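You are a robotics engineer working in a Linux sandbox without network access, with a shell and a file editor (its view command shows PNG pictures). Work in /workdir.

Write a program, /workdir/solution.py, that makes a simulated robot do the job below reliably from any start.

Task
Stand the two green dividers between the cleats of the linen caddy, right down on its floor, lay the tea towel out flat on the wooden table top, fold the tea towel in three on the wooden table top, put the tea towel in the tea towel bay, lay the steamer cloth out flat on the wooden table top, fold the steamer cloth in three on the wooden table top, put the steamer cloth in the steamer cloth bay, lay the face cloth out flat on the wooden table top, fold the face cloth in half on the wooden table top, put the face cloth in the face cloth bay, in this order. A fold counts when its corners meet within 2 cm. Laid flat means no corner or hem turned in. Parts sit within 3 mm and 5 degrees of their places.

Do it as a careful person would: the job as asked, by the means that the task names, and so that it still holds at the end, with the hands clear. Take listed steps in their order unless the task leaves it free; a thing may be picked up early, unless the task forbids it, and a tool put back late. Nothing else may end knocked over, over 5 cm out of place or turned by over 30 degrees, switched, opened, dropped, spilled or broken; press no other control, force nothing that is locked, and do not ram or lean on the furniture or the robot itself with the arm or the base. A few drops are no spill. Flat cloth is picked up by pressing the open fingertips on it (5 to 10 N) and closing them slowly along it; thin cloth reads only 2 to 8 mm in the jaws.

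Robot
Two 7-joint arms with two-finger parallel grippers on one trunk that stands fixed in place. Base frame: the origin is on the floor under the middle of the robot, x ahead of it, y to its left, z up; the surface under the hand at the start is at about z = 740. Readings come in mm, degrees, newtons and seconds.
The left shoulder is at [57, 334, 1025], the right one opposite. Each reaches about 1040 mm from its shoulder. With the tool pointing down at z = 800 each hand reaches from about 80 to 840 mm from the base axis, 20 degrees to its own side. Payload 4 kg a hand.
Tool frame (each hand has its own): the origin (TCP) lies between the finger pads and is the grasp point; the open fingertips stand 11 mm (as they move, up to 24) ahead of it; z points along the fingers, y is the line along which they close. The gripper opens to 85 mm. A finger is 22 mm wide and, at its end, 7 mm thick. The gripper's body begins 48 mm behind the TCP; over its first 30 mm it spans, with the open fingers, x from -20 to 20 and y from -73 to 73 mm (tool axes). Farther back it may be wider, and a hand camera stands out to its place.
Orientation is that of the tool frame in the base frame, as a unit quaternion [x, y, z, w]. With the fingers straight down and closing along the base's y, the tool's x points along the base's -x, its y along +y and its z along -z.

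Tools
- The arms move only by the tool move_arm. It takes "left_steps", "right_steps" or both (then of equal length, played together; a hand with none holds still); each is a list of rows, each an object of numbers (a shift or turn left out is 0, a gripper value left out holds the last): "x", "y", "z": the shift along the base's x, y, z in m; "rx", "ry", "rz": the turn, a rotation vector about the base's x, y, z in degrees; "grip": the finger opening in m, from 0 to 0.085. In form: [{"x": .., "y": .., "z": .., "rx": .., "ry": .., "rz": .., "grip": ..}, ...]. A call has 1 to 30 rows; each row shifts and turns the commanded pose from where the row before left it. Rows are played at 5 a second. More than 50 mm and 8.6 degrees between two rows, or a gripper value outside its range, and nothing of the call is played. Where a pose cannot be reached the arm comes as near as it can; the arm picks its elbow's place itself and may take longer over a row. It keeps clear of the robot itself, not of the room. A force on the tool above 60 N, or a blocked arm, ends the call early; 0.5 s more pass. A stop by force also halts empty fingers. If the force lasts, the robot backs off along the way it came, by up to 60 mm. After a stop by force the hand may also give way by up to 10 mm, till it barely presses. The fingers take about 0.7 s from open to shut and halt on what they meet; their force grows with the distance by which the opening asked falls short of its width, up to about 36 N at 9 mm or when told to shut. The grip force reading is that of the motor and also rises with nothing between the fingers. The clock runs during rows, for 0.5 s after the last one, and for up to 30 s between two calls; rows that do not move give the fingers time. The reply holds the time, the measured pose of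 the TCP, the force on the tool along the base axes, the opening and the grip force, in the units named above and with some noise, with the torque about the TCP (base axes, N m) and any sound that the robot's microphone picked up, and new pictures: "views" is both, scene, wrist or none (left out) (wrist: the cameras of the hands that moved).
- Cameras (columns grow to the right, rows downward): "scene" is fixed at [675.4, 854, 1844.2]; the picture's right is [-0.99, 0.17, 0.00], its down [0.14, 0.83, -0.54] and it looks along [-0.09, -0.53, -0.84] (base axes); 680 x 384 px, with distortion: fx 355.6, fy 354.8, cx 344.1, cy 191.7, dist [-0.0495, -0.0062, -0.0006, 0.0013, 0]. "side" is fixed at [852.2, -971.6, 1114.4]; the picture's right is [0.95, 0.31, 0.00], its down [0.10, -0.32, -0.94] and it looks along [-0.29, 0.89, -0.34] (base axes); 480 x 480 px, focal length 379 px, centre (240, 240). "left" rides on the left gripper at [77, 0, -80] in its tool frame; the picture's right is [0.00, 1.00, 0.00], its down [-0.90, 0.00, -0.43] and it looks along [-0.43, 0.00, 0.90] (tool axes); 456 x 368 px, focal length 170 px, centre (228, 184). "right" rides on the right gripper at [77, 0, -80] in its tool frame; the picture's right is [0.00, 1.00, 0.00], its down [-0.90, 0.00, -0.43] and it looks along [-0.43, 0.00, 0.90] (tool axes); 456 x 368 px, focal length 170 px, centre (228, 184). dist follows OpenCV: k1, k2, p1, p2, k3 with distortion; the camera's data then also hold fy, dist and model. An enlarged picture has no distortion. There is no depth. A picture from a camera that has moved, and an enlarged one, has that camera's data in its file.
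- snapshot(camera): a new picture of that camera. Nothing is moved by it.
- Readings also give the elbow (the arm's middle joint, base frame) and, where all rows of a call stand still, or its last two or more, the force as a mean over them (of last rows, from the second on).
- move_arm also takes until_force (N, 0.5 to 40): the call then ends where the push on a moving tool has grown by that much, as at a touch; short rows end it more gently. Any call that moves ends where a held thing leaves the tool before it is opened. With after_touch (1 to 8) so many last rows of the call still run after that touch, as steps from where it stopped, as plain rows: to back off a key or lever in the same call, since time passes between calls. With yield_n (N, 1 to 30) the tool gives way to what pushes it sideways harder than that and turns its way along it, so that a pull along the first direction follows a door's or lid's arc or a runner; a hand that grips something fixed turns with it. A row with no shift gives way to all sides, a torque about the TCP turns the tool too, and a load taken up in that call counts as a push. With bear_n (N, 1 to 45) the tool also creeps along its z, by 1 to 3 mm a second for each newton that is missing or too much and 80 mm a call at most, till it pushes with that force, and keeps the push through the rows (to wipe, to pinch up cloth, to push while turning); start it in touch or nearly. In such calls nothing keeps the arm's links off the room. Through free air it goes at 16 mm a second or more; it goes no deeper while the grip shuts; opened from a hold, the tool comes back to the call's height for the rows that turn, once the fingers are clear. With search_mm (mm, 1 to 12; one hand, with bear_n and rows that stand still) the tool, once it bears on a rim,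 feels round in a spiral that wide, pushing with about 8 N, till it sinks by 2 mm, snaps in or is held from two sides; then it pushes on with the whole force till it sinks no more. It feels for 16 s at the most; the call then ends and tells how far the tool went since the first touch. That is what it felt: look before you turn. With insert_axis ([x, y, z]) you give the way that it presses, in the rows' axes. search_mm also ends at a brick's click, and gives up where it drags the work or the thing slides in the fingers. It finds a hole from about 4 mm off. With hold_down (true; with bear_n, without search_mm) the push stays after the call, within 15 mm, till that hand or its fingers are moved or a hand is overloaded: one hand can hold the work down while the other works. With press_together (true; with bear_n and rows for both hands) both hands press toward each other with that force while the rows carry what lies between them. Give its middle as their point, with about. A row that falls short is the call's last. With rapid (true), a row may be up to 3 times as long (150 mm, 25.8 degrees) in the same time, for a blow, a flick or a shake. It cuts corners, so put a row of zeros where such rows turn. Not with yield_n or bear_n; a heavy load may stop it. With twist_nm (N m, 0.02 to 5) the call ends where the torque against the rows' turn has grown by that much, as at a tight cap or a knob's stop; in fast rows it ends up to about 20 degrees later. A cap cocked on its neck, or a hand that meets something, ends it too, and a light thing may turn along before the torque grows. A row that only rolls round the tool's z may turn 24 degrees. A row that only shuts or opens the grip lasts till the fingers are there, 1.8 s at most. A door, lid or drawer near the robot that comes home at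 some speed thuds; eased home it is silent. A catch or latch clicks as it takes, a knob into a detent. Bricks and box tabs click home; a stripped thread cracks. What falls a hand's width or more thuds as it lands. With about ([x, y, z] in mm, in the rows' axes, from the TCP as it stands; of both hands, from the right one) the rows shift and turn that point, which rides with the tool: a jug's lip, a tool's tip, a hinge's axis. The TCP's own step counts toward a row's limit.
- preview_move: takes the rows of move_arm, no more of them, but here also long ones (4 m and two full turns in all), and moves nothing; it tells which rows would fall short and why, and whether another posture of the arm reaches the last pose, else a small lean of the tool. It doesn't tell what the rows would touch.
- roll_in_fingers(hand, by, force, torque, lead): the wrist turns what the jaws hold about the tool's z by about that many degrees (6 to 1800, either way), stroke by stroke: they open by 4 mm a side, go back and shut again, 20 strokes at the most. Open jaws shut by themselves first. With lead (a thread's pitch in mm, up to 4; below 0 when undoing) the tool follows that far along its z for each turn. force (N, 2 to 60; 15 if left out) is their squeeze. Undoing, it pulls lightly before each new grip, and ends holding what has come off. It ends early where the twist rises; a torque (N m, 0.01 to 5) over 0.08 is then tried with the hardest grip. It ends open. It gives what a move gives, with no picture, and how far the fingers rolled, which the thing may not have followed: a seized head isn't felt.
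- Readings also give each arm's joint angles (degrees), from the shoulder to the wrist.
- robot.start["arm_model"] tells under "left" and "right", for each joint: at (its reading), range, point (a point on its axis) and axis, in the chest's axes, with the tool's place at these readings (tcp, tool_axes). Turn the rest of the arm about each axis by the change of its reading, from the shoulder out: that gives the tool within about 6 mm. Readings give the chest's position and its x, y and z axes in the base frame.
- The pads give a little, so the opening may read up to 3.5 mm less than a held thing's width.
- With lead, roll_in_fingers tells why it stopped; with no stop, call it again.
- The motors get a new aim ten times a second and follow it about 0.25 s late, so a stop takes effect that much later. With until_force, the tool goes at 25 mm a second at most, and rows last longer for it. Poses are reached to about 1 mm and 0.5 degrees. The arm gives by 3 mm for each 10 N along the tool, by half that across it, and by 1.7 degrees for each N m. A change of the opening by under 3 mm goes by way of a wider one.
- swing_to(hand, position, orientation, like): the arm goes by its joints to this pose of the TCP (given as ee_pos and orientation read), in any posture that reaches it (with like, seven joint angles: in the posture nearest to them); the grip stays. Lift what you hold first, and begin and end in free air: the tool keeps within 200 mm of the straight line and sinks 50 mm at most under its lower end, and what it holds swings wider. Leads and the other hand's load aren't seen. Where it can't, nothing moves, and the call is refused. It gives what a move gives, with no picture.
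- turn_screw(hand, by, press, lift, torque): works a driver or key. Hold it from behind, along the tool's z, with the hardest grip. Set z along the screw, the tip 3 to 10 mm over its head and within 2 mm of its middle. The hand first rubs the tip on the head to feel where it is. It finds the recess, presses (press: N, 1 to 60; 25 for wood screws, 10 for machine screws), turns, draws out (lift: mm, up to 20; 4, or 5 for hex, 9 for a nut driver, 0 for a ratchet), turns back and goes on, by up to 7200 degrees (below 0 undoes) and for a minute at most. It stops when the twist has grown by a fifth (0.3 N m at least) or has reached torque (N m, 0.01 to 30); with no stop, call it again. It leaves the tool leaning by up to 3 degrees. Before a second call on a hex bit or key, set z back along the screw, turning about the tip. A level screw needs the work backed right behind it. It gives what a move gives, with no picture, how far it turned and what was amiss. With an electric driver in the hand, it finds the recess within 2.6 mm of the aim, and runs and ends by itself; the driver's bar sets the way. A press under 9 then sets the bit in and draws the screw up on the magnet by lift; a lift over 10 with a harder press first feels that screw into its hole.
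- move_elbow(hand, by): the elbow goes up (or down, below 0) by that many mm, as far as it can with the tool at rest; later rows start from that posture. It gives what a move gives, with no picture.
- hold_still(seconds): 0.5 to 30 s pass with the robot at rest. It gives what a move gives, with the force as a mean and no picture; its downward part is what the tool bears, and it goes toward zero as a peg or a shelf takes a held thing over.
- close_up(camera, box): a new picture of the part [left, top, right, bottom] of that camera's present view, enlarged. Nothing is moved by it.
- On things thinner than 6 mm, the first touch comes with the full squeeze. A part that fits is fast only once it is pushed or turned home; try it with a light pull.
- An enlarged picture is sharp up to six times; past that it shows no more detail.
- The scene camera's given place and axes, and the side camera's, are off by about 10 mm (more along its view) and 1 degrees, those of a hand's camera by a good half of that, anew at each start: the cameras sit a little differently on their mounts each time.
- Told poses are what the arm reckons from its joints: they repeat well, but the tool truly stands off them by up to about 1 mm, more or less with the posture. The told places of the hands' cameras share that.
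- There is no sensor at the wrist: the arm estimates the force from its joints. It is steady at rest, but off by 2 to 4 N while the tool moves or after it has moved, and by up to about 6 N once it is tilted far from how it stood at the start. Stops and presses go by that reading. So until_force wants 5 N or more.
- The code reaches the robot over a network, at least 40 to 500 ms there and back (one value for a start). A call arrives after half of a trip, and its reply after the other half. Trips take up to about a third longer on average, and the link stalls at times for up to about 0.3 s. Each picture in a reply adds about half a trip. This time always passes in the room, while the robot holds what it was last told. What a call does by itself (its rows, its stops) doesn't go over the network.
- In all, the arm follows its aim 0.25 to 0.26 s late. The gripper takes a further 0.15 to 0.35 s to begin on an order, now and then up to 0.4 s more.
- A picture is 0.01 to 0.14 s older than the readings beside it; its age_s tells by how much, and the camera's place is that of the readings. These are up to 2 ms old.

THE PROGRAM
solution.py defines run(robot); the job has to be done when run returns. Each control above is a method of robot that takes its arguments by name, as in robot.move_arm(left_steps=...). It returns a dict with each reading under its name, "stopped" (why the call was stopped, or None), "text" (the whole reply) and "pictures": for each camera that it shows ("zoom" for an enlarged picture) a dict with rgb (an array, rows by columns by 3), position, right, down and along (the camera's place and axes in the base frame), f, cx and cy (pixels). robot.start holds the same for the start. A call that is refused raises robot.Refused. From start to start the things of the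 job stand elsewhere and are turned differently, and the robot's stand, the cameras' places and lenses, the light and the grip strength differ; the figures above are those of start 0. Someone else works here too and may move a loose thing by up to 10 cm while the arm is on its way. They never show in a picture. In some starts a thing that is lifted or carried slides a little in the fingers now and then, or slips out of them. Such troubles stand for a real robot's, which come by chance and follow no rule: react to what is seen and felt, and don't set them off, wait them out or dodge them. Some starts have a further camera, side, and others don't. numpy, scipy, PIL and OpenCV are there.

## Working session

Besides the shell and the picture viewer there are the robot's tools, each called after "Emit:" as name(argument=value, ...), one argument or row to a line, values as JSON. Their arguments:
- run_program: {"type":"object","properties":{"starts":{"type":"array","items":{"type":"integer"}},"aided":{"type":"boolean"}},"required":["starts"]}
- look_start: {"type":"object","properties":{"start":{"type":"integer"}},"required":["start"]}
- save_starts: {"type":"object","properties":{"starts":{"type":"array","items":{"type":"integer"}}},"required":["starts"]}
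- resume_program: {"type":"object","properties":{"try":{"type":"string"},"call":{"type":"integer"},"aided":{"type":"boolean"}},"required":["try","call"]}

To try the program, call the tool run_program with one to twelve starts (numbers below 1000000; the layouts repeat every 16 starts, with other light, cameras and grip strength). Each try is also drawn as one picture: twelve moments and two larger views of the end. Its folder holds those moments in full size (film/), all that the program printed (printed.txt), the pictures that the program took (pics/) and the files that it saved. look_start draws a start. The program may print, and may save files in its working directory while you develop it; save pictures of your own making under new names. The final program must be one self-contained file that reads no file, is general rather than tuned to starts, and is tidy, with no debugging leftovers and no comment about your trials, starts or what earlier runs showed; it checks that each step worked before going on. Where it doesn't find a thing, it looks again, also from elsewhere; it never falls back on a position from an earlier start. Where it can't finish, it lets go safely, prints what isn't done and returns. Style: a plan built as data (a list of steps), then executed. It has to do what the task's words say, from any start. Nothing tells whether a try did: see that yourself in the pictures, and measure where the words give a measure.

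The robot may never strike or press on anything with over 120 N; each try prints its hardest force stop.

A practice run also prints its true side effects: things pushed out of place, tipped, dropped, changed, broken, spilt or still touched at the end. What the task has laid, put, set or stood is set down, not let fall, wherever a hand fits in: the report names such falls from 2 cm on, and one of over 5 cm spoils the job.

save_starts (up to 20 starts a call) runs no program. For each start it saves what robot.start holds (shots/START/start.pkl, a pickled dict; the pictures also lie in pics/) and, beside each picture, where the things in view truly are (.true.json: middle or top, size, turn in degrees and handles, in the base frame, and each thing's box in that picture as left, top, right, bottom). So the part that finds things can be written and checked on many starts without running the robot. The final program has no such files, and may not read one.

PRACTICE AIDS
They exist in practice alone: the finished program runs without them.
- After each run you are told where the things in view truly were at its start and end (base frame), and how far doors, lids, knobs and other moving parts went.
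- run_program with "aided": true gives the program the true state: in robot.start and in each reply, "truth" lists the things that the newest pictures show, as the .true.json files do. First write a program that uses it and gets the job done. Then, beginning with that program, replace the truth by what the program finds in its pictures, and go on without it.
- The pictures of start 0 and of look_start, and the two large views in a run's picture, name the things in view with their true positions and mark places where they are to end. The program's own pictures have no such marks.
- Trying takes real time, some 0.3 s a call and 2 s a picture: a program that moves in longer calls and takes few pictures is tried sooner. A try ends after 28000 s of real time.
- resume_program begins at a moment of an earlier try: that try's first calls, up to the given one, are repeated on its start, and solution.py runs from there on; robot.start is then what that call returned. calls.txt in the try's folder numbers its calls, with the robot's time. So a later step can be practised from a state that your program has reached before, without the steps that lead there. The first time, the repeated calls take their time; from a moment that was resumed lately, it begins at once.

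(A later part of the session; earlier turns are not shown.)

View /tmp/m.png

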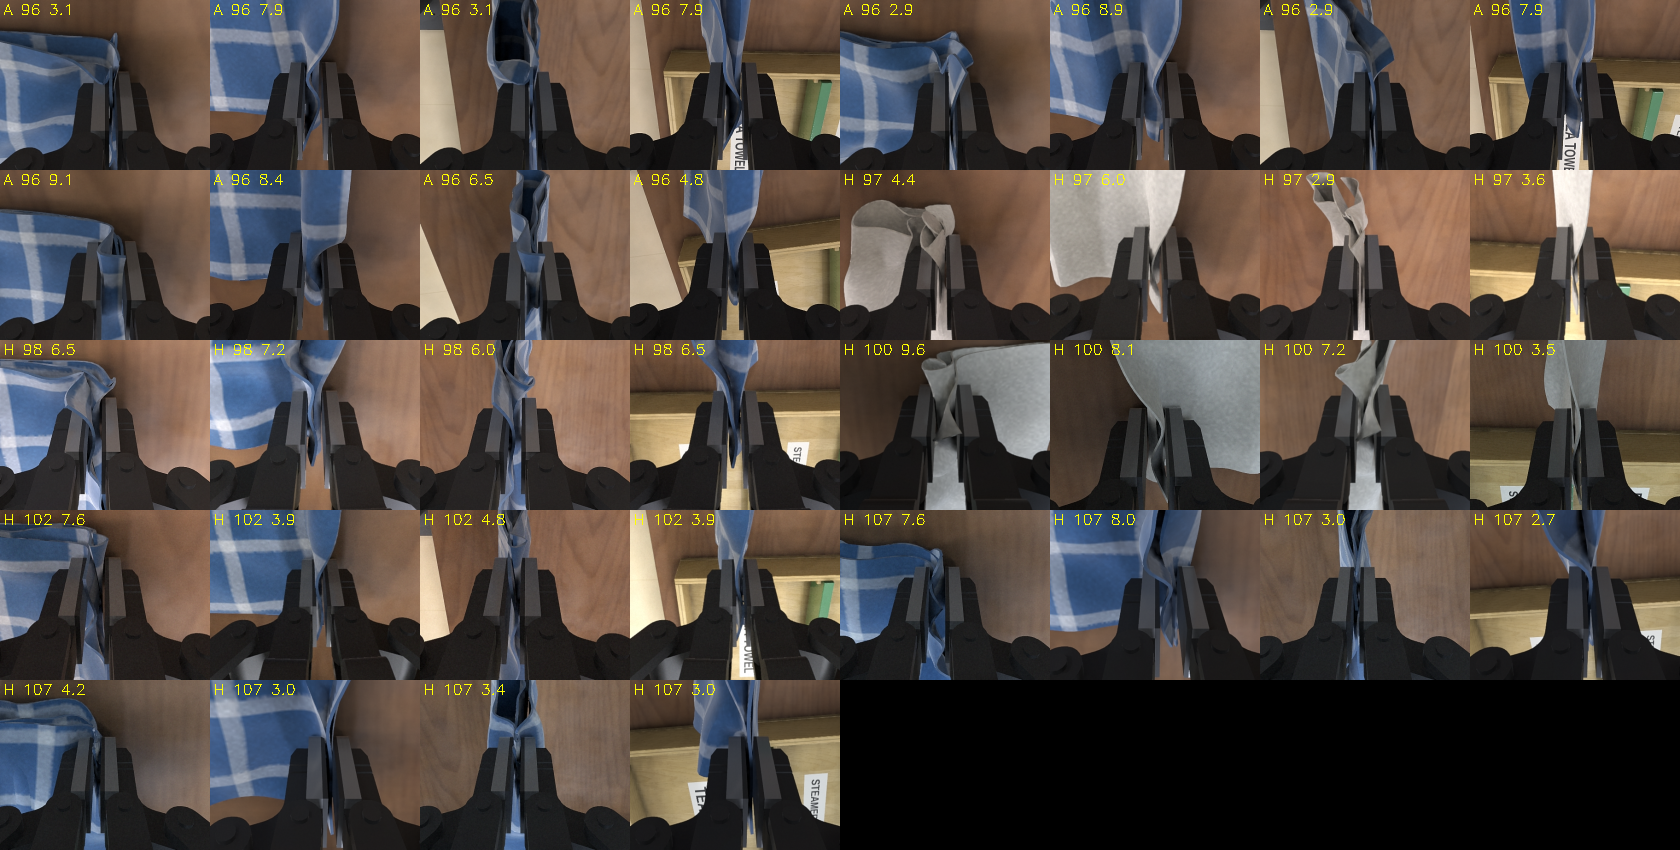

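```bash
cd /workdir; for f in dev/x5.py dev/e5.py dev/e7.py dev/e8.py dev/x14.py; do echo "== $f"; cut -c1-260 $f | head -48; done; ls runs | sed 's/_start.*//' | sort | uniq -c | tr '\n' ' '
```

```text
== dev/x5.py
import traceback
def truth_of(robot, name, tag=''):
    t = robot.truth[name][0]; c = np.array(t['own_corners'])
    print('  TRUTH', tag, name, c.astype(int).tolist(), 'open', t['lies_open'], 'top', t['top_z'], 'sides', [round(length(c[k] - c[k - 1])) for k in range(4)], 'outline', np.array(t['corners']).astype(int)[:, :2].tolist())
    return c
DATA = []
def look(b, name, tag):
    robot = b.robot
    t = robot.truth[name][0]; c = np.array(t['corners'])[:, :2]; m = (c.min(0) + c.max(0)) / 2
    b.travel({'left': b.camera_over('left', m + (45, 0), 470), 'right': b.rest('right')})
    r = max(np.ptp(c, axis=0).max() / 2 + 50, 170)
    v = b.view('left', np.insert(Box(m, 0, (2 * r, 2 * r)).corners(), 2, b.z, 1))
    DATA.append((tag, name, v.picture, b.mount['left'], robot.truth[name][0], b.low, b.high, b.caddy.centre, b.z))
    pickle.dump(DATA, open('looks.pkl', 'wb'))
    return truth_of(robot, name, 'LOOK ' + tag)
def play(b, frames, speed=200, **k):
    """frames: list of {hand: (tips, yaw, grip)}"""
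    paths = {h: [b.stance(h, *f[h]) for f in frames] for h in frames[0]}
    if any(p is None for ps in paths.values() for p in ps): raise Trouble('unreachable %s' % [(h, np.round(f[h][0]), round(f[h][1])) for f in frames for h in f if b.stance(h, *f[h]) is None])
    return b.arms.move(paths, speed, **k)
def options(b, hand, xy, inward, turn=0):
    out = []
    for dev in (0, 20, -20, 45, -45, 70, -70, 90):
        for s in (90, -90):
            yaw = heading(inward) + dev + s
            P = b.stance(hand, at(xy, b.z), yaw, level=True)
            if P is None: continue
            tw = wrap(yaw - b.arms.azimuth(hand, xy))
            lean = math.degrees(math.acos(min(1, -P.rot.apply(UP)[2])))
            out.append((abs(dev) + 0.7 * lean + 0.1 * abs(tw), Pinch(xy, b.arms.azimuth(hand, xy) + tw, inward), P))
    return sorted(out, key=lambda o: o[0])
def one_hand(b, name, k, start, end):
    c = np.array(b.robot.truth[name][0]['own_corners']); m = np.array(b.robot.truth[name][0]['centre'])
    cl = CLOTHS[name]; D = math.hypot(cl.width, cl.length) - 20
    d = unit((m - c[k])[:2])
    opts = options(b, 'left', c[k][:2] + 12 * d, d)
    if not opts: print('no option'); return False
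    p = opts[0][1]
    if not pinch(b, {'left': p}, 36, 4 + 3 * cl.thickness): print('EMPTY'); return False
    u = unit(end - start); yaw = wrap(p.yaw + heading(-u) - heading(d))
    if abs(yaw) > 100: yaw = wrap(yaw, 180)
    y0 = yaw_of(b.arms.aim['left'])
    F = lambda xy, z, yaw=yaw, g=None: {'left': (at(xy, b.z + z), yaw, g)}
    play(b, [F(p.xy, 110, y0), F((p.xy + start) / 2, D * 0.8, (wrap(y0) + yaw) / 2), F(start, D + 15)], 250)
    play(b, [F(start, D + 15)] * 2 + [F(start + (end - start) * s, z) for s, z in ((0.08, D - 10), (0.3, D * 0.7), (0.82, D * 0.15), (0.95, 20), (1, 8))] + [F(end, 8, g=25.), F(end + 25 * u, 12), F(end + 30 * u, 70)], 200)
    return True
def exposure(robot, name):
    t = robot.truth[name][0]; c = np.array(t['own_corners']); m = np.array(t['centre'])
== dev/e5.py
import traceback
def truth_of(robot, name, tag=''):
    t = robot.truth[name][0]; c = np.array(t['own_corners'])
    print('  TRUTH', tag, name, c.astype(int).tolist(), 'open', t['lies_open'], 'top', t['top_z'], 'sides', [round(length(c[k] - c[k - 1])) for k in range(4)], 'outline', np.array(t['corners']).astype(int)[:, :2].tolist())
    return c
DATA = []
def look(b, name, tag):
    robot = b.robot
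    t = robot.truth[name][0]; c = np.array(t['corners'])[:, :2]; m = (c.min(0) + c.max(0)) / 2
    b.travel({'left': b.camera_over('left', m + (45, 0), 470), 'right': b.rest('right')})
    r = max(np.ptp(c, axis=0).max() / 2 + 50, 170)
    v = b.view('left', np.insert(Box(m, 0, (2 * r, 2 * r)).corners(), 2, b.z, 1))
    DATA.append((tag, name, v.picture, b.mount['left'], robot.truth[name][0], b.low, b.high, b.caddy.centre, b.z))
    pickle.dump(DATA, open('looks.pkl', 'wb'))
    return truth_of(robot, name, 'LOOK ' + tag)
def play(b, frames, speed=200, **k):
    """frames: list of {hand: (tips, yaw, grip)}"""
    paths = {h: [b.stance(h, *f[h]) for f in frames] for h in frames[0]}
    if any(p is None for ps in paths.values() for p in ps): raise Trouble('unreachable %s' % [(h, np.round(f[h][0]), round(f[h][1])) for f in frames for h in f if b.stance(h, *f[h]) is None])
    return b.arms.move(paths, speed, **k)
def options(b, hand, xy, inward, turn=0):
    out = []
    for dev in (0, 20, -20, 45, -45, 70, -70, 90):
        for s in (90, -90):
            yaw = heading(inward) + dev + s
            P = b.stance(hand, at(xy, b.z), yaw, level=True)
            if P is None: continue
            tw = wrap(yaw - b.arms.azimuth(hand, xy))
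            lean = math.degrees(math.acos(min(1, -P.rot.apply(UP)[2])))
            out.append((abs(dev) + 0.7 * lean + 0.1 * abs(tw), Pinch(xy, b.arms.azimuth(hand, xy) + tw, inward), P))
    return sorted(out, key=lambda o: o[0])
def one_hand(b, name, k, start, end):
    c = np.array(b.robot.truth[name][0]['own_corners']); m = np.array(b.robot.truth[name][0]['centre'])
    cl = CLOTHS[name]; D = math.hypot(cl.width, cl.length) - 20
    d = unit((m - c[k])[:2])
    opts = options(b, 'left', c[k][:2] + 12 * d, d)
    if not opts: print('no option'); return False
    p = opts[0][1]
    if not pinch(b, {'left': p}, 36, 4 + 3 * cl.thickness): print('EMPTY'); return False
    u = unit(end - start); yaw = wrap(p.yaw + heading(-u) - heading(d))
    if abs(yaw) > 100: yaw = wrap(yaw, 180)
    y0 = yaw_of(b.arms.aim['left'])
    F = lambda xy, z, yaw=yaw, g=None: {'left': (at(xy, b.z + z), yaw, g)}
    play(b, [F(p.xy, 110, y0), F((p.xy + start) / 2, D * 0.8, (wrap(y0) + yaw) / 2), F(start, D + 15)], 250)
    play(b, [F(start, D + 15)] * 2 + [F(start + (end - start) * s, z) for s, z in ((0.08, D - 10), (0.3, D * 0.7), (0.82, D * 0.15), (0.95, 20), (1, 8))] + [F(end, 8, g=25.), F(end + 25 * u, 12), F(end + 30 * u, 70)], 200)
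    return True
def exposure(robot, name):
    t = robot.truth[name][0]; c = np.array(t['own_corners']); m = np.array(t['centre'])
== dev/e7.py
LOOKS = '/workdir/runs/006_start1/looks.pkl'
def tipz(g): return math.sqrt(57 ** 2 - (g / 2 - 6) ** 2) - 56.7
def best_pair(b, xys, ins):
    best = None
    for (c1, p1, P1), (c2, p2, P2) in itertools.product(options(b, 'left', xys[0], ins[0])[:6], options(b, 'right', xys[1], ins[1])[:6]):
        if hand_gap(P1, P2) > 12 and (best is None or c1 + c2 < best[0]): best = (c1 + c2, p1, p2)
    return {'left': best[1], 'right': best[2]}
def touch(b, hands, force):
    for _ in range(4):
        b.arms.move({h: [Pose()] * 3 for h in hands}, bear_n=force)
        if min(b.arms.force(h)[2] for h in hands) > 0.6 * force: break
def spread(b, ps, wide, force):
    arms = b.arms
    arms.move({h: [Pose(arms.aim[h].pos - at(p.inward, 0) * g / 2 - tipz(g) * UP, None, float(g)) for g in np.linspace(0, wide, 7)[1:]] for h, p in ps.items()}, bear_n=force)
def smooth(b, ps, wide=44, force=5):
    poses = {h: b.stance(h, at(p.xy, b.z), p.yaw, level=True) for h, p in ps.items()}
    b.travel({h: raised(P, 45, 0.0) for h, P in poses.items()}, 50)
    b.arms.move({h: raised(P, 5) for h, P in poses.items()}, 150)
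    touch(b, poses, force); tipshot(b)
    spread(b, ps, wide, force); tipshot(b)
    b.arms.move({h: raised(b.arms.aim[h], 45) for h in poses})
def run(robot):
    K = variant(); t0 = time.time()
    robot, b = resumed(robot, 1); name = 'steamer cloth'; cl = CLOTHS[name]; X = V(1, 0); Y = V(0, 1)
    c = look(b, name, 'before')[:, :2]
    smooth(b, best_pair(b, [c[0] + (30, -12), c[1] + (30, 14)], [X, X]))
    c = look(b, name, 'smoothed')[:, :2]
    m = (c[0] + c[1]) / 2
    smooth(b, {'left': options(b, 'left', m + (30, 0), X)[0][1]})
    d = unit(V(-1, -1)); smooth(b, {'left': options(b, 'left', c[3] + 34 * d, d)[0][1]})
    c = look(b, name, 'smoothed2')[:, :2]
    A, B = c[0] + (c[3] - c[0]) / 3 - 13 * Y, c[1] + (c[2] - c[1]) / 3 + 13 * Y
    n = unit(c[3] + c[2] - c[0] - c[1]); L = 250
    ps = best_pair(b, [A, B], [n, n])
    pinch(b, ps, 32, 5, 1.0); say('HELD', [b.arms.opening(h) for h in HANDS]); tipshot(b); truth_of(robot, name, 'pinched')
    run_ = 2 * L / 3 - 16 - 16; ell = run_ / 2
    F = lambda s, z, g=None: {h: (at(p.xy + n * (16 + s), b.z + z), p.yaw, g) for h, p in ps.items()}
    play(b, [F(0.2 * run_, 0.45 * ell), F(0.4 * run_, 0.8 * ell), F(0.6 * run_, 0.8 * ell), F(0.85 * run_, 0.4 * ell + 4), F(0.97 * run_, 16), F(run_, 9)], 120)
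    tipshot(b); truth_of(robot, name, 'landed')
    play(b, [F(run_, 9, 12.), F(run_ + 6, 10, 24.), F(run_ + 20, 12), F(run_ + 24, 5)], 40)
    tipshot(b); truth_of(robot, name, 'pressed')
    play(b, [F(run_ + 24, 60)])
    look(b, name, 'folded')
    near, far, n, W = outline(robot, name); ends = sorted([(near[i] + far[np.argmin(np.abs(far[:, 1] - near[i][1]))]) / 2 for i in (0, 1)], key=lambda p: -p[1])
    e = unit(ends[0] - ends[1])
    ps = best_pair(b, [ends[0] - 32 * e, ends[1] + 32 * e], [-e, e])
    pinch(b, ps, 44, 12, 1.0); say('HELD', [b.arms.opening(h) for h in HANDS]); tipshot(b); truth_of(robot, name, 'pinched')
    mid = (ends[0] + ends[1]) / 2; gap = length(tips_of(b.arms.aim['left']) - tips_of(b.arms.aim['right']))
== dev/e8.py
def leaning(b, hand, xy, z, yaw, inward, tilt, grip=None):
    P = b.stance(hand, at(xy, b.z + z), yaw, level=True)
    R = Rotation.from_rotvec(-tilt * at(across(inward), 0), degrees=True)
    return Pose(tips_of(P) + R.apply(P.pos - tips_of(P)), R * P.rot, grip)
def wedge(b, ps, opening, tilt, force=7, height=9):
    """p.xy is where the inner finger's pad stands"""
    arms = b.arms; s, c = math.sin(math.radians(tilt)), math.cos(math.radians(tilt))
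    poses = {h: leaning(b, h, p.xy - p.inward * c * opening / 2, (opening / 2 + 7) * s + tipz(opening), p.yaw, p.inward, tilt) for h, p in ps.items()}
    b.travel({h: raised(P, 55, opening) for h, P in poses.items()})
    arms.move({h: raised(P, height) for h, P in poses.items()}, 150)
    touch(b, poses, force)
    steps = [*np.arange(opening - 6, 2.9, -6), 0.0, 0.0, 0.0]
    arms.move({h: [Pose(arms.aim[h].pos + at(p.inward * c, -s) * ((opening - g) / 2 + 0.02 * k) + (tipz(g) - tipz(opening)) * UP, None, float(g)) for k, g in enumerate(steps)] for h, p in ps.items()}, bear_n=force)
    arms.move({h: raised(arms.aim[h], 12, 0.0) for h in poses}, 60)
def run(robot):
    K = variant()
    robot, b = resumed(robot, 1); name = 'steamer cloth'; cl = CLOTHS[name]; X = V(1, 0); Y = V(0, 1)
    side, opening, inner, tilt, end = [('lead', 32, 42, 0, 25), ('lead', 40, 32, 4, 25), ('trail', 50, 42, 4, 25), ('lead', 40, 24, 18, 25)][K]
    say(K, side, opening, inner, tilt)
    b.view('left')
    near, far, n, W = outline(robot, name)
    edge, n = (far, -n) if side == 'lead' else (near, n)
    A, B = sorted(edge, key=lambda p: -p[1]); e = unit(A - B)
    ps = best_pair(b, [A + inner * n - end * e, B + inner * n + end * e], [n, n])
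    wedge(b, ps, opening, tilt); say('HELD', [b.arms.opening(h) for h in HANDS]); tipshot(b); truth_of(robot, name, 'pinched')
    mid = (ps['left'].xy + ps['right'].xy) / 2; gap = length(ps['left'].xy - ps['right'].xy)
    u = -X * np.sign(n[0])
    G = lambda xy, z, g=None: {h: (at(xy + s * Y * gap / 2, b.z + z), ps[h].yaw, g) for h, s in (('left', 1), ('right', -1))}
    bay = b.caddy.point((cl.bay, 0)); free = 83 - min(inner, opening + 7) / 2 - 10
    play(b, [G(mid - 15 * u, 50), G(mid - 30 * u, 140), G(bay - 30 * u, 140)], 150); tipshot(b); truth_of(robot, name, 'lifted')
    play(b, [G(bay - 30 * u, 6 + free + 4), G(bay - 20 * u, 6 + free * 0.85), G(bay + 10 * u, 6 + free * 0.5), G(bay + 22 * u, 14)], 80); tipshot(b); truth_of(robot, name, 'in')
    play(b, [G(bay + 22 * u, 14, 20.), G(bay + 25 * u, 15), G(bay + 25 * u, 80)], 100)
    b.travel({'left': b.rest('left'), 'right': b.camera_over('right', bay, 300)})
    b.view('right', np.insert(Box(bay, 0, (200, 300)).corners(), 2, b.z, 1)); truth_of(robot, name, 'stowed')
== dev/x14.py
SHOTS = []
def note(b, cloth, tag, grip=None, where=None):
    robot = b.robot
    if grip:
        p = np.mean([tips_of(b.arms.measured(h)) for h in grip.fingers], 0) - 30 * UP
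        SHOTS.append(robot.zoom('scene', p, 130)['pictures']['zoom']['rgb'])
        h = list(grip.fingers)[0]
        SHOTS.append(robot.snapshot(camera=h)['pictures'][h]['rgb'])
    robot.snapshot(camera='scene')
    c = np.array(robot.truth[cloth.name][0]['own_corners']).astype(int)
    say(tag, str(c.tolist()).replace(' ', ''), [round(length(c[k] - c[k - 1])) for k in range(4)], grip and [b.arms.opening(h) for h in grip.fingers] or '')
def dump(rows=2):
    cv2.imwrite('/tmp/m.png', np.vstack([np.hstack([cv2.resize(i, (300, round(300 * i.shape[0] / i.shape[1]))) if k else cv2.resize(i, (300, 170)) for i in SHOTS[k::2]]) for k in (0, 1)])[..., ::-1])
def ends_grip(b, cloth, shape, goal, angle, floor, opening=44., out=8, tilt=4., force=7., sag=40):
    f = np.roll(shape.frame, -np.argmin(shape.sides[:2]), 0)
    ends = [(f[0] + f[1]) / 2, (f[2] + f[3]) / 2]; along = unit(ends[1] - ends[0])
    holds = [Hold(ends[0] - out * along, along), Hold(ends[1] + out * along, -along)]
    bite = Bite(opening, tilt, 0, force=force)
    middle = middle_of(holds, bite); span = length(ends[1] - ends[0]) + 2 * out - 2 * opening
    turn = wrap(angle + 90 - heading(along), 180)
    route = [Station(middle, 60, 0, span - sag), Station(middle, 130, 0, span - sag), Station(goal, 130, turn, span - sag), Station(goal, floor + 50, turn, span - sag), Station(goal, floor + 25, turn, span - sag / 4), Station(goal, floor + 9, turn, span)]
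    return choose_grip(b, shape, holds, bite, [(0, route)])
def ends_test(b, cloth, **k):
    shape = find_cloth(b, cloth); note(b, cloth, 'before'); bay = bay_of(b, cloth)
    grip = ends_grip(b, cloth, shape, bay.centre, bay.angle, CADDY_FLOOR, **k)
    grip.take(cloth, shape, 22); note(b, cloth, 'pinched', grip)
    grip.carry(grip.route[:2], 120); note(b, cloth, 'hanging', grip)
    grip.carry(grip.route[2:], 120); note(b, cloth, 'down', grip)
    for f in grip.fingers.values(): f.hold = f.hold._replace(floor=CADDY_FLOOR + 2 * cloth.thickness)
    grip.bite = grip.bite._replace(opening=26)
    grip.unpinch(cloth, grip.route[-1].turn); note(b, cloth, 'off', grip)
    s = cloth_in_bay(b, cloth); say(np.round(s.sides)); dump()
def edge_grip(b, cloth, shape, lead, inset, opening, out, tilt, force):
    e = np.argmax((shape.frame + np.roll(shape.frame, -1, 0)) @ lead); a, c = np.roll(shape.frame, -e, 0)[:2]; along = unit(c - a)
    holds = [Hold(corner + side * inset * along - out * across(along), across(along)) for corner, side in ((a, 1), (c, -1))]
    return choose_grip(b, shape, holds, Bite(opening, tilt, 0, force=force))
def bite_test(b, cloth, lead, variants):
    rows = []
    for v in variants:
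        shape = find_cloth(b, cloth); note(b, cloth, 'before %s' % np.round(shape.sides))
        grip = edge_grip(b, cloth, shape, lead, *v); arms = b.arms; row = {h: [] for h in HANDS}
        def shot():
            for h in HANDS: row[h].append(cv2.resize(b.robot.close_up(camera=h, box=[168, 180, 288, 277])['pictures']['zoom']['rgb'], (170, 137)))
        grip.hover(grip.bite.opening)
        ops = [*np.arange(grip.bite.opening, 3.9, -5.0), 0.0, 0.0]
        grip.stroke(ops[:4], 2 + 1.5 * cloth.thickness, grip.bite.force); shot()
        zs = [round(arms.measured(h).pos[2] - t.opened(ops[3]).pos[2], 1) for h, t in grip.touches.items()]
        for part in (ops[3:6], ops[5:]):
      1 002       3 003      12 004       6 005      12 006       1 007       1 008       1 009       1 010       1 011       1 012       1 013       1 014       1 015       1 016      12 017      12 018       1 019       1 020       1 021       1 022      12 023       1 024       1 025       1 026       1 027       1 028       1 029       1 030       1 031       1 032      12 033       1 034       1 035       1 036       1 037      12 038       1 039       1 040       1 041       1 042      12 043      12 044      12 045 
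```

```bash
cd /workdir; cat dev/p4_dividers.py; cat dev/p3_bench.py
```

```text
# ---------------------------------------------------------------- dividers

def loose_dividers(bench, view):
    """The green bars not yet seated, each as wide as it looks at the height of a standing divider's top; those in the caddy first."""
    plan = Plan(view, (bench.low[0] - 60, bench.caddy.centre[1] - 240), bench.high, bench.z + DIVIDER_HEIGHT, 2.0)
    green = morph(plan.classes == GREEN, cv2.MORPH_OPEN, 1)
    for slot in bench.seated:
        foot = Box(bench.caddy.point((SLOTS[slot], 0)), bench.caddy.angle + 90, DIVIDER_TOP).corners(6)
        corners = [at(xy, bench.z + CADDY_FLOOR + height) for xy in foot for height in (0, DIVIDER_HEIGHT)]
        green &= ~plan.inside(cv2.convexHull(np.float32(view.on_level(view.pixels(corners), plan.z)))[:, 0])
    mask = green | morph(green, cv2.MORPH_DILATE, 5) & (plan.classes == GREY) & ~plan.inside(bench.caddy.corners(2))
    points, depths = plan.places(mask), cv2.distanceTransform(np.uint8(mask), cv2.DIST_L2, 5)[mask] * plan.cell
    bars, weights = [], depths.copy()
    for _ in range(4):
        lines = []
        for angle in range(180):
            counts = np.histogram(points @ across(bearing(angle)), np.arange(-1501, 1502, 2), weights=weights)[0]
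            counts = np.convolve(counts, [1, 2, 3, 3, 3, 2, 1], "same")
            lines.append((counts.max(), angle, 2 * counts.argmax() - 1500))
        strength, angle, offset = max(lines)
        line = Box(offset * across(bearing(angle)), angle, DIVIDER_TOP)
        along, aside = line.local(points).T
        filled = np.histogram(along[np.abs(aside) < 5], np.arange(-1502, 1503, 4))[0] > 2
        score = np.convolve(filled, np.r_[[-2] * 3, 0, [1] * 73, 0, [-2] * 3], "same")
        if score.max() > 25 and strength > 1200:
            middle = line.point((4 * np.median(np.flatnonzero(score == score.max())) - 1500, 0))
            bars.append(Box(middle, angle, (DIVIDER_TOP[0], 2 * np.percentile(depths[np.abs(aside) < 5], 75))))
        weights[np.abs(aside) < 25] = 0
    return sorted(bars, key=lambda bar: not is_in_caddy(bench, bar))


def is_in_caddy(bench, bar):
    return bool(bench.caddy.holds(bar.point([(-110, 0), (0, 0), (110, 0)]), -4).any())


def misalignment(bar, other):
    return abs(bar.local(other.centre)[1]) + 2 * abs(wrap(bar.angle - other.angle, 180))


def upper_face(bench, bar, size, height):
    """A face of this size at this height, measured exactly from right over the bar; None if the bar shows no such face."""
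    z, frame = bench.z + height, bar.corners(25)
    plan = Plan(bench.view("right", np.insert(frame, 2, z, 1)), frame.min(0), frame.max(0), z, 0.6)
    greenness = np.log((plan.rgb[..., 1] + 4.0) / (plan.rgb[..., 0] + 4.0))
    face, shares = plan.fit(greenness, bar._replace(size=size), [(np.zeros(2), size)], (14, 5, 3))
    return face if shares.min() > 0.5 else None


def spot_divider(bench):
    """Bring the right camera straight over a loose divider that stands and give its top; a fallen one is righted first."""
    lookouts = [Box(bench.caddy.point(p), 0.0, DIVIDER_TOP) for p in ((-30, 235), (-30, 380), (-30, 60), (120, 330))]
    bars, fallen = loose_dividers(bench, bench.view("right")), []
    for _ in range(14):
        if not bars and not lookouts:
            break
        aim = bars[0] if bars else lookouts.pop(0)
        aim = aim._replace(angle=15 + wrap(aim.angle - 15, 180))
        bench.travel({"right": bench.camera_over("right", aim.point((50, 0)), 305 if bars else 420, aim.angle, 12)})
        bars = sorted(loose_dividers(bench, bench.view("right")), key=lambda bar: misalignment(aim, bar))
        if not bars or misalignment(aim, bars[0]) > 12 or length(aim.centre - bars[0].centre) > 30:
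            continue
        bar = bars.pop(0)
        bar = bar._replace(angle=aim.angle + wrap(bar.angle - aim.angle, 180))
        if is_in_caddy(bench, bar):
            bars = [lift_out(bench, bar)]
        elif bar.size[1] < 22:
            if top := upper_face(bench, bar, DIVIDER_TOP, DIVIDER_HEIGHT):
                return top
            bars.append(bar)
        elif not bars or any(misalignment(bar, other) < 20 for other in fallen):
            if not stand_up(bench, bar):
                draw_clear(bench, bar)
            bars = [bar]
        else:
            fallen.append(bar)
            bars.append(bar)
    raise Trouble("no loose divider is to be found standing")


def divider_grasp(bench, hand, tips, angle):
    """The hand's pose on a divider, and the one rolled just enough to be in reach; the divider follows that roll."""
    for roll, pitch in sorted(itertools.product(range(-12, 13, 4), range(-32, 33, 4)), key=lambda lean: 8 * abs(lean[0]) + abs(lean[1])):
        rot = tool(angle, pitch)
        level = Pose(tips + 11 * abs(math.sin(math.radians(pitch))) * UP - TIP * rot.apply(UP), rot)
        grasp = pivoted(level, tips, at(bearing(angle), 0), roll)
        if bench.arms.slack(hand, grasp) > 0 and bench.clear(grasp):
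            return level, grasp
    raise Trouble("the divider is out of reach")


def shut_on(arms, hand, grasp, *widths):
    """Go down over a divider and grip it; tells whether it reads one of these widths, and lets go if not."""
    opening, above = arms.grip[hand], arms.aim[hand]
    if arms.move({hand: grasp}, 25, until_force=7):
        arms.settle(hand, grasp)
        arms.move({hand: [Pose(grip=0.0), Pose()]})
    if any(abs(arms.opening(hand) - width) < 4 for width in widths):
        return True
    arms.go({hand: [Pose(grip=opening), above]})
    return False


def draw_clear(bench, bar):
    """Press on a divider that leaves no room for the fingers, and draw it away from the caddy's walls."""
    way, inside = across(bearing(bar.angle)), bench.caddy.holds(bar.centre, -10)
    way *= math.copysign(1, way @ (bar.centre - bench.caddy.centre)) * (-1 if inside else 1)
    touch, _ = divider_grasp(bench, "right", at(bar.centre + way * (bar.size[1] / 2 - 9), bench.z + 4), bar.angle)
    bench.travel({"right": raised(touch, 70, 0.0)})
    if not bench.arms.move({"right": touch}, 25, until_force=7):
        bench.arms.move({"right": shifted(bench.arms.aim["right"], at(45 * way, 0))}, 30, bear_n=6)
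    bench.arms.go({"right": raised(bench.arms.aim["right"], 70)})


def set_aside(bench, rot, angle):
    """Set a held divider down on a bare stretch of table and give its place; it points along this angle with the hand turned so."""
    arms, rot = bench.arms, Rotation.from_euler("z", bench.caddy.angle - angle, degrees=True) * rot
    bench.travel({"left": bench.camera_over("left", bench.caddy.point((0, 440)), 450)})
    plan = Plan(bench.view("left"), bench.low, bench.high, bench.z, 3.0)
    bench.travel({"left": bench.rest("left")})
    options = []
    for aside, along in itertools.product(range(220, 440, 20), (-40, -100, 20)):
        spot = Box(bench.caddy.point((along, aside)), bench.caddy.angle, DIVIDER_TOP)
        pose = Pose(at(spot.centre, bench.z) - TIP * rot.apply(UP), rot)
        bare = (plan.inside(spot.corners(40)) & (plan.classes == WOOD)).sum() * plan.cell ** 2 / np.prod(DIVIDER_TOP + 80)
        options.append((min(100 * bare, 99) + min(arms.slack("right", raised(pose, 100)), 0), spot, pose))
    _, spot, pose = max(options, key=lambda option: option[0])
    arms.go({"right": [raised(pose, 100), raised(pose, 45)]}, 200)
    arms.move({"right": raised(pose, -3)}, 25, until_force=9)
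    arms.go({"right": [Pose(grip=arms.opening("right") + 18), raised(arms.aim["right"], 70)]})
    return spot


def lift_out(bench, bar):
    """Feel for a divider that has fallen into the caddy and take it back to the table; gives where it is then."""
    arms = bench.arms
    floor, _ = divider_grasp(bench, "right", at(bar.centre, bench.z + CADDY_FLOOR), bar.angle)
    bench.travel({"right": raised(floor, 95, 0.0)})
    arms.move({"right": floor}, 25, until_force=6)
    height = arms.aim["right"].pos[2] - floor.pos[2]
    arms.go({"right": [raised(floor, height + 25), Pose(grip=min(bar.size[1] + 20, 64.0))]})
    if not shut_on(arms, "right", raised(floor, max(height - 14, 1)), DIVIDER_TOP[1], DIVIDER_HEIGHT):
        draw_clear(bench, bar)
        return bar
    arms.go({"right": raised(floor, height + 85)}, 100)
    return set_aside(bench, floor.rot, bar.angle)


def stand_up(bench, bar):
    """Hand a divider that lies flat from the right hand to the left, each leaning halfway, and stand it where it lay."""
    arms, thickness = bench.arms, DIVIDER_TOP[1]
    face = upper_face(bench, bar, np.array([DIVIDER_TOP[0], DIVIDER_HEIGHT]), thickness)
    if not (face and all(bench.on_table(face.point((40, side * 38)), 3) for side in (-1, 1))):
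        return False
    lying, _ = divider_grasp(bench, "right", at(face.point((40, 0)), bench.z + 1), face.angle)
    standing, _ = divider_grasp(bench, "left", at(face.point((-65, 0)), bench.z + 24), face.angle)
    bench.travel({"right": raised(lying, 25, 57.0)})
    if not shut_on(arms, "right", lying, DIVIDER_HEIGHT):
        return False

    def aloft(pose, height, roll):
        middle = at(face.centre, bench.z + height / 2)
        pose = pivoted(pivoted(pose, middle, UP, -face.angle), middle, (1, 0, 0), roll)
        return shifted(pose, at((500, face.centre[1] + 40), bench.z + 110) - middle)

    giving, taking = aloft(lying, thickness, 45), aloft(standing, DIVIDER_HEIGHT, -45)
    backed = {hand: shifted(pose, -45 * pose.rot.apply(UP)) for hand, pose in (("right", giving), ("left", taking))}
    arms.go({"right": [raised(lying, 70), giving]}, 150)
    arms.go({"left": bench.approach("left", backed["left"]._replace(grip=30.0), bench.z + 200)[1:]})
    if not shut_on(arms, "left", taking, thickness):
        arms.go({"left": bench.rest("left")})
        arms.go({"right": [raised(lying, 70), raised(lying, 15)]}, 150)
        raise Trouble("the left hand missed the divider")
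    arms.go({"right": [Pose(grip=62.0), Pose(), backed["right"], bench.rest("right")]}, 150)
    arms.go({"left": [raised(standing, 70), raised(standing, 15)]}, 150)
    arms.move({"left": raised(standing, -4)}, 25, until_force=8)
    arms.go({"left": [Pose(grip=30.0), raised(standing, 70)]})
    bench.travel({"left": bench.rest("left")})
    return True


def pick_divider(bench):
    """Grip a loose divider by its middle; gives its top as it stood and the hand's two poses on it."""
    top = spot_divider(bench)
    level, grasp = divider_grasp(bench, "right", at(top.centre, bench.z + 24), top.angle)
    if bench.caddy.holds(top.centre, 36):
        grasp = shifted(grasp, at(2.5 * across(bearing(bench.caddy.angle)), 0))
    bench.travel({"right": raised(grasp, 32, 23.0)})
    bench.arms.settle("right", raised(grasp, 28))
    if green_share(bench.view("right"), [at(top.point((along, 0)), bench.z + DIVIDER_HEIGHT) for along in range(-90, 31, 5)]) < 0.6:
        raise Trouble("the divider has been moved")
    if not shut_on(bench.arms, "right", grasp, DIVIDER_TOP[1]):
        raise Trouble("the fingers missed the divider")
    return top, level, grasp


def green_share(view, points):
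    """How many of these points in space look green, as a share."""
    red, green, _ = cv2.remap(view.picture["rgb"], np.float32(view.pixels([points])), None, cv2.INTER_LINEAR)[0].T + 4.0
    return float(np.mean(green > 1.15 * red))


def way_into_slot(bench, seat, floor):
    """Poses that feel the held divider in, leaning so that an edge leads: one end to the wall, then its side to the cleats."""
    lengthwise, sideways = (at(bearing(bench.caddy.angle + turn), 0) for turn in (90, 0))
    options = []
    for side, lean in itertools.product((-1, 1), (20, 14)):
        leaning = pivoted(seat, floor + side * DIVIDER_TOP[1] / 2 * sideways, lengthwise, side * lean)
        slanted = pivoted(leaning, floor + DIVIDER_TOP[0] / 2 * lengthwise, sideways, -2.2)
        steps = [(slanted, -3, -3, 12), (slanted, -3, -3, 0), (slanted, 2, -3, 0), (leaning, 1.6, -3, 2), (leaning, 1.2, -3, -2.5),
                 (leaning, 1.2, 2, -2.5), (seat, 1.2, 1.6, -2.5), (seat, 1.2, 1.6, -8)]
        steps = [shifted(pose, along * lengthwise + side * aside * sideways + (CLEAT_HEIGHT + height) * UP) for pose, along, aside, height in steps]
        options.append((min(bench.arms.slack("right", steps[0]), 10) + lean / 10, steps))
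    return max(options, key=lambda option: option[0])[1]


def is_seated(bench, slot):
    """Whether a divider shows in this slot from wall to wall and, pressed on its top, proves to stand on the floor."""
    view, z = bench.search_caddy(LABELS), bench.z + CADDY_FLOOR + DIVIDER_HEIGHT
    for end in (-1, 1):
        if green_share(view, [at(bench.caddy.point((SLOTS[slot] + aside, end * along)), z) for along in range(70, 145, 6) for aside in (-2, 2)]) < 0.4:
            return False
    touch = bench.stance("right", at(bench.caddy.point((SLOTS[slot], 0)), z), bench.caddy.angle, 0.0, level=True)
    bench.travel({"right": raised(touch, 24, 0.0)})
    bench.arms.move({"right": raised(touch, -8)}, 25, until_force=10)
    height = bench.arms.measured("right").pos[2] - touch.pos[2]
    bench.arms.go({"right": raised(touch, 70)})
    if abs(height) < 2.5:
        bench.seated.add(slot)
    return slot in bench.seated


def seat_divider(bench, slot):
    """Stand a loose divider between a pair of cleats, down on the caddy's floor."""
    arms = bench.arms
    if is_seated(bench, slot):
        return
    top, level, grasp = pick_divider(bench)
    turn = Rotation.from_euler("z", bench.caddy.angle + math.copysign(90, top.angle + 30) - top.angle, degrees=True)
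    floor = at(bench.caddy.point((SLOTS[slot], 0)), bench.z + CADDY_FLOOR)
    seat = Pose(floor + turn.apply(level.pos - at(top.centre, bench.z)), turn * level.rot)
    entry, *way = way_into_slot(bench, seat, floor)
    if arms.move({"right": [raised(grasp, 62), raised(entry, 6), entry]}, 200):
        arms.settle("right", entry)
        if arms.move({"right": way[:5]}, 20, until_force=14) and arms.move({"right": way[5:]}, 20, until_force=14):
            arms.move({"right": raised(way[-1], 5 - CLEAT_HEIGHT)}, 20, until_force=14)
    seated = arms.measured("right").pos[2] < seat.pos[2] + 8 and arms.opening("right") > 8
    if not seated and arms.opening("right") > 8:
        upright = raised(way[-1], arms.aim["right"].pos[2] - way[-1].pos[2] + 1)
        arms.move({"right": [upright, raised(seat, 66)]}, 40)
        set_aside(bench, level.rot, top.angle)
    else:
        arms.go({"right": [Pose(grip=30.0), raised(arms.aim["right"], 70)]})
    if not (seated and is_seated(bench, slot)):
        raise Trouble("the divider did not go down between the cleats")


# ---------------------------------------------------------------- the table and the caddy

CADDY_SIZE, CADDY_FLOOR, CADDY_RIM, CLEAT_HEIGHT = (481.0, 316.0), 6.0, 45.0, 33.0
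DIVIDER_TOP, DIVIDER_HEIGHT = np.array([298.0, 12.0]), 43.0
SLOTS = {"far": 68.5, "near": -61.5}
Marks = namedtuple("Marks", "colour height patches")
LABELS = Marks(GREY, CADDY_FLOOR, [(np.array([along, 0.0]), np.array([32.0, 150.0])) for along in (-149.3, 3.6, 153.1)])
SEATED_DIVIDERS = Marks(GREEN, CADDY_FLOOR + DIVIDER_HEIGHT, [(np.array([along, 0.0]), DIVIDER_TOP[::-1]) for along in SLOTS.values()])
ROOM = ((130.0, -620.0), (1100.0, 1020.0))
COUNTER_CORNER = (40.0, 265.0)
CAMERA = (77.0, 0.0, -80.0)


def find_table(plans):
    """The near right and far left corners of the wooden top in plans of equal extent."""
    wood = np.sum([p.classes == WOOD for p in plans], 0) > 0.5 * np.sum([p.seen for p in plans], 0)
    top = next(blobs(morph(wood, cv2.MORPH_OPEN, 4)), None)
    if top is None or top.sum() * plans[0].cell ** 2 < 1e5:
        raise Trouble("no wooden table top in view")
    rows, columns = (np.flatnonzero(top.sum(axis) * plans[0].cell > 70) for axis in (1, 0))
    return plans[0].xy((columns[0], rows[0])), plans[0].xy((columns[-1], rows[-1]))


def find_caddy(view, z, marks):
    """The caddy, placed by the white labels on its floor or by the dividers in it; None if they do not show."""
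    plan = Plan(view, *ROOM, z + marks.height, 3.0)
    marked = np.float32(plan.classes == marks.colour)
    ground = np.float32(plan.classes == PINE if marks is LABELS else plan.seen & (plan.classes != marks.colour))
    best = (0.0, None)
    for angle in range(-18, 19, 2):
        inner, border = np.zeros((2, 151, 151), np.float32)
        for middle, size in marks.patches:
            patch = Box(turned(middle, angle), angle, size)
            for stencil, margin in ((inner, 0), (border, 15)):
                cv2.fillPoly(stencil, [np.int32(patch.corners(margin)[:, ::-1] / plan.cell + 75.5)], 1)
        border -= inner
        score = cv2.filter2D(marked, -1, inner / inner.sum()) * cv2.filter2D(ground, -1, border / border.sum())
        _, peak, _, cell = cv2.minMaxLoc(score)
        if peak > best[0]:
            best = (peak, Box(plan.xy(cell), angle, CADDY_SIZE))
    if best[0] < (0.25 if marks is LABELS else 0.45):
        return None
    plan = Plan(view, best[1].centre - 240, best[1].centre + 240, z + marks.height, 0.8)
    if marks is LABELS:
        caddy, shares = plan.fit(plan.rgb[..., 2], best[1], marks.patches, (7, 4, 3))
        return caddy if shares.mean() > 0.55 else None
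    return plan.fit(plan.classes == GREEN, best[1], marks.patches, (14, 12))[0]


class Bench:
    """Knows the table and the caddy, and takes the hands and their cameras about over them."""

    def __init__(self, robot):
        self.robot = robot
        self.arms = Arms(robot)
        self.mount = {hand: np.zeros(6) for hand in HANDS}
        self.z = 740.0
        self.low, self.high = np.array(ROOM)
        self.caddy = None
        self.last_lay, self.history = {}, {}
        self.places, self.folds, self.seated = {}, {}, set()
        self.misses, self.doubted = [], np.zeros(2)

    def stances(self, hand, tips, yaw, grip=None, level=False, pitch=0.0):
        """The poses with the fingertips here, the nearest to this yaw and pitch first; level keeps both tips equally high."""
        axis = at(across(bearing(yaw if level else self.arms.azimuth(hand, tips))), 0)
        for lean in sorted(range(-32, 33 if tips[2] < self.z + 60 else 57, 4), key=abs):
            rot = Rotation.from_rotvec(-lean * axis, degrees=True) * tool(yaw, pitch)
            pose = Pose(tips + 11 * math.sin(slant(rot)) * UP - TIP * rot.apply(UP), rot, grip)
            if self.arms.slack(hand, pose) > 0 and self.clear(pose):
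                yield pose

    def stance(self, hand, tips, yaw, grip=None, level=False, pitch=0.0):
        return next(self.stances(hand, tips, yaw, grip, level, pitch), None)

    def within_reach(self, hand, pose):
        """The pose itself, or one that leans enough to put the fingertips in the same place."""
        return pose if self.arms.slack(hand, pose) > -8 else self.stance(hand, tips_of(pose), yaw_of(pose), pose.grip) or pose

    def clear(self, pose):
        """Whether the hand's body stays off the table and off the counter at the table's near left corner."""
        (x, y, z), radius = balls(pose)[2:].T, HAND_BALLS[2:, 3]
        at_counter = (x - radius < self.low[0] + COUNTER_CORNER[0]) & (y + radius > self.high[1] - COUNTER_CORNER[1])
        return not np.any(at_counter & (z - radius < self.z + 260) | (z - radius < self.z + 15))

    def on_table(self, xy, margin):
        """Whether a place is on the table and this far from the caddy."""
        return bool(np.all((self.low + 4 < xy) & (xy < self.high - 4))) and not self.caddy.holds(xy, margin)

    def approach(self, hand, goal, height):
        """Waypoints from where the hand is, not lower than this height on the way, to the goal."""
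        start = self.arms.aim[hand]
        height = min(height, max(start.pos[2], goal.pos[2]) + length((goal.pos - start.pos)[:2]) / 2)
        first = self.within_reach(hand, raised(start, max(height - start.pos[2], 0)))
        last = self.within_reach(hand, raised(goal, max(height - goal.pos[2], 0), goal.grip))
        twists = [wrap(yaw_of(p) - self.arms.azimuth(hand, p.pos)) for p in (start, goal)]
        middle = between(first, last, 0.5)
        if abs(twists[0] - twists[1]) > 140 or self.arms.slack(hand, middle) < 0:
            tips = tips_of(middle)
            middle = self.stance(hand, tips, self.arms.azimuth(hand, tips) + np.mean(twists)) or middle
        return [start, first, middle._replace(grip=goal.grip), last, goal]

    def travel(self, goals, height=120.0):
        """Take hands through free air to these poses, together or in turn so that they keep apart."""
        routes = {hand: self.approach(hand, goal, self.z + height) for hand, goal in goals.items()}
        for order in ([list(goals)], [[h] for h in goals], [[h] for h in reversed(goals)]):
            now, gaps = dict(self.arms.aim), []
            for group in order:
                gaps.append(self.arms.path_gap({h: routes[h] if h in group else [now[h]] * 5 for h in HANDS}))
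                now.update({h: goals[h] for h in group})
            if min(gaps) > min(0.0, self.arms.gap(self.arms.aim) - 1):
                for group in order:
                    self.arms.go({hand: routes[hand][1:] for hand in group})
                return
        if all(length(self.arms.aim[h].pos - self.rest(h).pos) < 10 for h in HANDS):
            raise Trouble("the hands would meet")
        self.arms.go({hand: self.approach(hand, self.rest(hand), self.z + height)[1:] for hand in HANDS})
        self.travel(goals, height)

    def rest(self, hand):
        """A pose in which the hand is out of the other's way."""
        side = self.caddy.centre[1] + (-20 if hand == "right" else 680)
        return Pose(np.array([self.caddy.centre[0] - 40, side, self.z + 230]), tool(0, 10))

    def camera_over(self, hand, xy, height, yaw=0.0, pitch=5.0):
        """A pose with the hand's camera this high over a place, or as near to it as the arm reaches."""
        outward = bearing(self.arms.azimuth(hand, xy))
        for nudge, lean in itertools.product((0, -40, 40, -80, 80, -140, 140, -220, -320, -450), (0, 7, -7, 14, 21, 28)):
            rot = Rotation.from_rotvec(-lean * at(across(outward), 0), degrees=True) * tool(yaw, pitch)
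            pose = Pose(at(xy + nudge * outward, self.z + height) - rot.apply(CAMERA), rot, 85.0)
            if self.arms.slack(hand, pose) > 0 and self.clear(pose):
                return pose
        raise Trouble("no place to look from")

    def view(self, hand, around=None):
        """A new picture of the hand's camera, enlarged to these points if any are given."""
        if around is None:
            return View(self.robot.snapshot(camera=hand)["pictures"][hand], self.mount[hand], self.arms.opening(hand))
        pose = self.arms.measured(hand)
        slopes = (around - pose.pos - pose.rot.apply(CAMERA)) @ pose.rot.apply([(0, 1, 0), (-0.9, 0, -0.43), (-0.43, 0, 0.9)]).T
        pixels = slopes[:, :2] / slopes[:, 2:] * 170 + (228, 184)
        half = min(max(np.ptp(pixels, axis=0) / (456, 368)) / 2 + 0.02, 0.5) * np.array([456, 368])
        middle = np.clip((pixels.min(0) + pixels.max(0)) / 2, half, (456, 368) - half)
        box = [round(v) for v in (*(middle - half), *(middle + half))]
        return View(self.robot.close_up(camera=hand, box=box)["pictures"]["zoom"], self.mount[hand])

    def survey(self):
        """Find the table and the caddy, and true each hand camera on pictures from several sides."""
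        starts = {"left": (520, 400), "right": (520, -250)}
        for hand in HANDS:
            self.arms.swing(hand, Pose(at(starts[hand], self.z + 390), tool(0, 18)))
        views = {hand: [self.view(hand)] for hand in HANDS}
        self.low, self.high = find_table([Plan(views[h][0], *ROOM, self.z, 4.0) for h in HANDS])
        self.caddy = find_caddy(views["right"][0], self.z, LABELS)
        if self.caddy is None:
            self.search_caddy(LABELS)
        centres = {"left": self.caddy.centre + (20, 640), "right": self.caddy.centre}
        for offset, height, yaw, pitch in (((20, 60), 330, 75, 15), ((-90, 0), 300, 0, 25), ((70, -60), 310, -75, 15)):
            self.travel({hand: self.camera_over(hand, centres[hand] + offset, height, yaw, pitch) for hand in HANDS})
            for hand in HANDS:
                views[hand].append(self.view(hand))
        self.feel_table(Plan(views["left"][2], self.low, self.high, self.z, 4.0))
        floor = self.caddy.corners(20)
        areas = {"left": ((self.low[0], floor[:, 1].max()), self.high, self.z, (WOOD,)),
                 "right": (floor.min(0), floor.max(0), self.z + CADDY_FLOOR, (PINE, GREY))}
        for hand in HANDS:
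            self.mount[hand] = camera_mount([v.picture for v in views[hand]], *areas[hand])
        self.low, self.high = find_table([Plan(View(v.picture, self.mount[h]), *ROOM, self.z, 4.0) for h in HANDS for v in views[h]])

    def feel_table(self, plan):
        """Touch a bare spot of the table to learn its height."""
        room = cv2.distanceTransform(np.pad(np.uint8(plan.classes == WOOD), 1), cv2.DIST_L2, 3)[1:-1, 1:-1] * plan.cell
        spots = plan.places(room > min(70, 0.8 * room.max()))
        spot = spots[np.argmin(np.linalg.norm(spots - self.arms.aim["left"].pos[:2], axis=1))]
        above = self.stance("left", at(spot, self.z + 22), yaw_of(self.arms.aim["left"]), 0.0)
        self.travel({"left": above})
        if self.arms.move({"left": raised(above, -50)}, 25, until_force=7):
            raise Trouble("the table is not where it seemed")
        self.z = tips_of(self.arms.measured("left"))[2]
        self.arms.go({"left": raised(above, 150)})

    def search_caddy(self, marks):
        """Look for the caddy with the right hand, from more than one place if need be; gives the view that shows it."""
        first = self.caddy.centre if self.caddy else np.array([560.0, -200.0])
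        for offset, height, yaw in (((0, 0), 340, 90), ((0, 0), 450, 0), ((0, 120), 480, 0), ((0, -120), 480, 0)):
            self.travel({"right": self.camera_over("right", first + offset, height, yaw, 8)})
            view = self.view("right")
            caddy = find_caddy(view, self.z, marks)
            if caddy:
                self.caddy = caddy
                return view
        raise Trouble("the caddy is not to be found")

    def free_hands(self):
        """Set down whatever is still held, and lift the hands."""
        for hand in HANDS:
            now = self.arms.aim[hand]
            if self.arms.holds(hand):
                self.arms.move({hand: raised(now, self.z - tips_of(now)[2])}, 25, until_force=8)
                self.arms.move({hand: Pose(grip=30.0)})
            now = self.arms.aim[hand]
            if tips_of(now)[2] < self.z + 60:
                self.arms.move({hand: self.within_reach(hand, raised(now, 70))}, 120)
```

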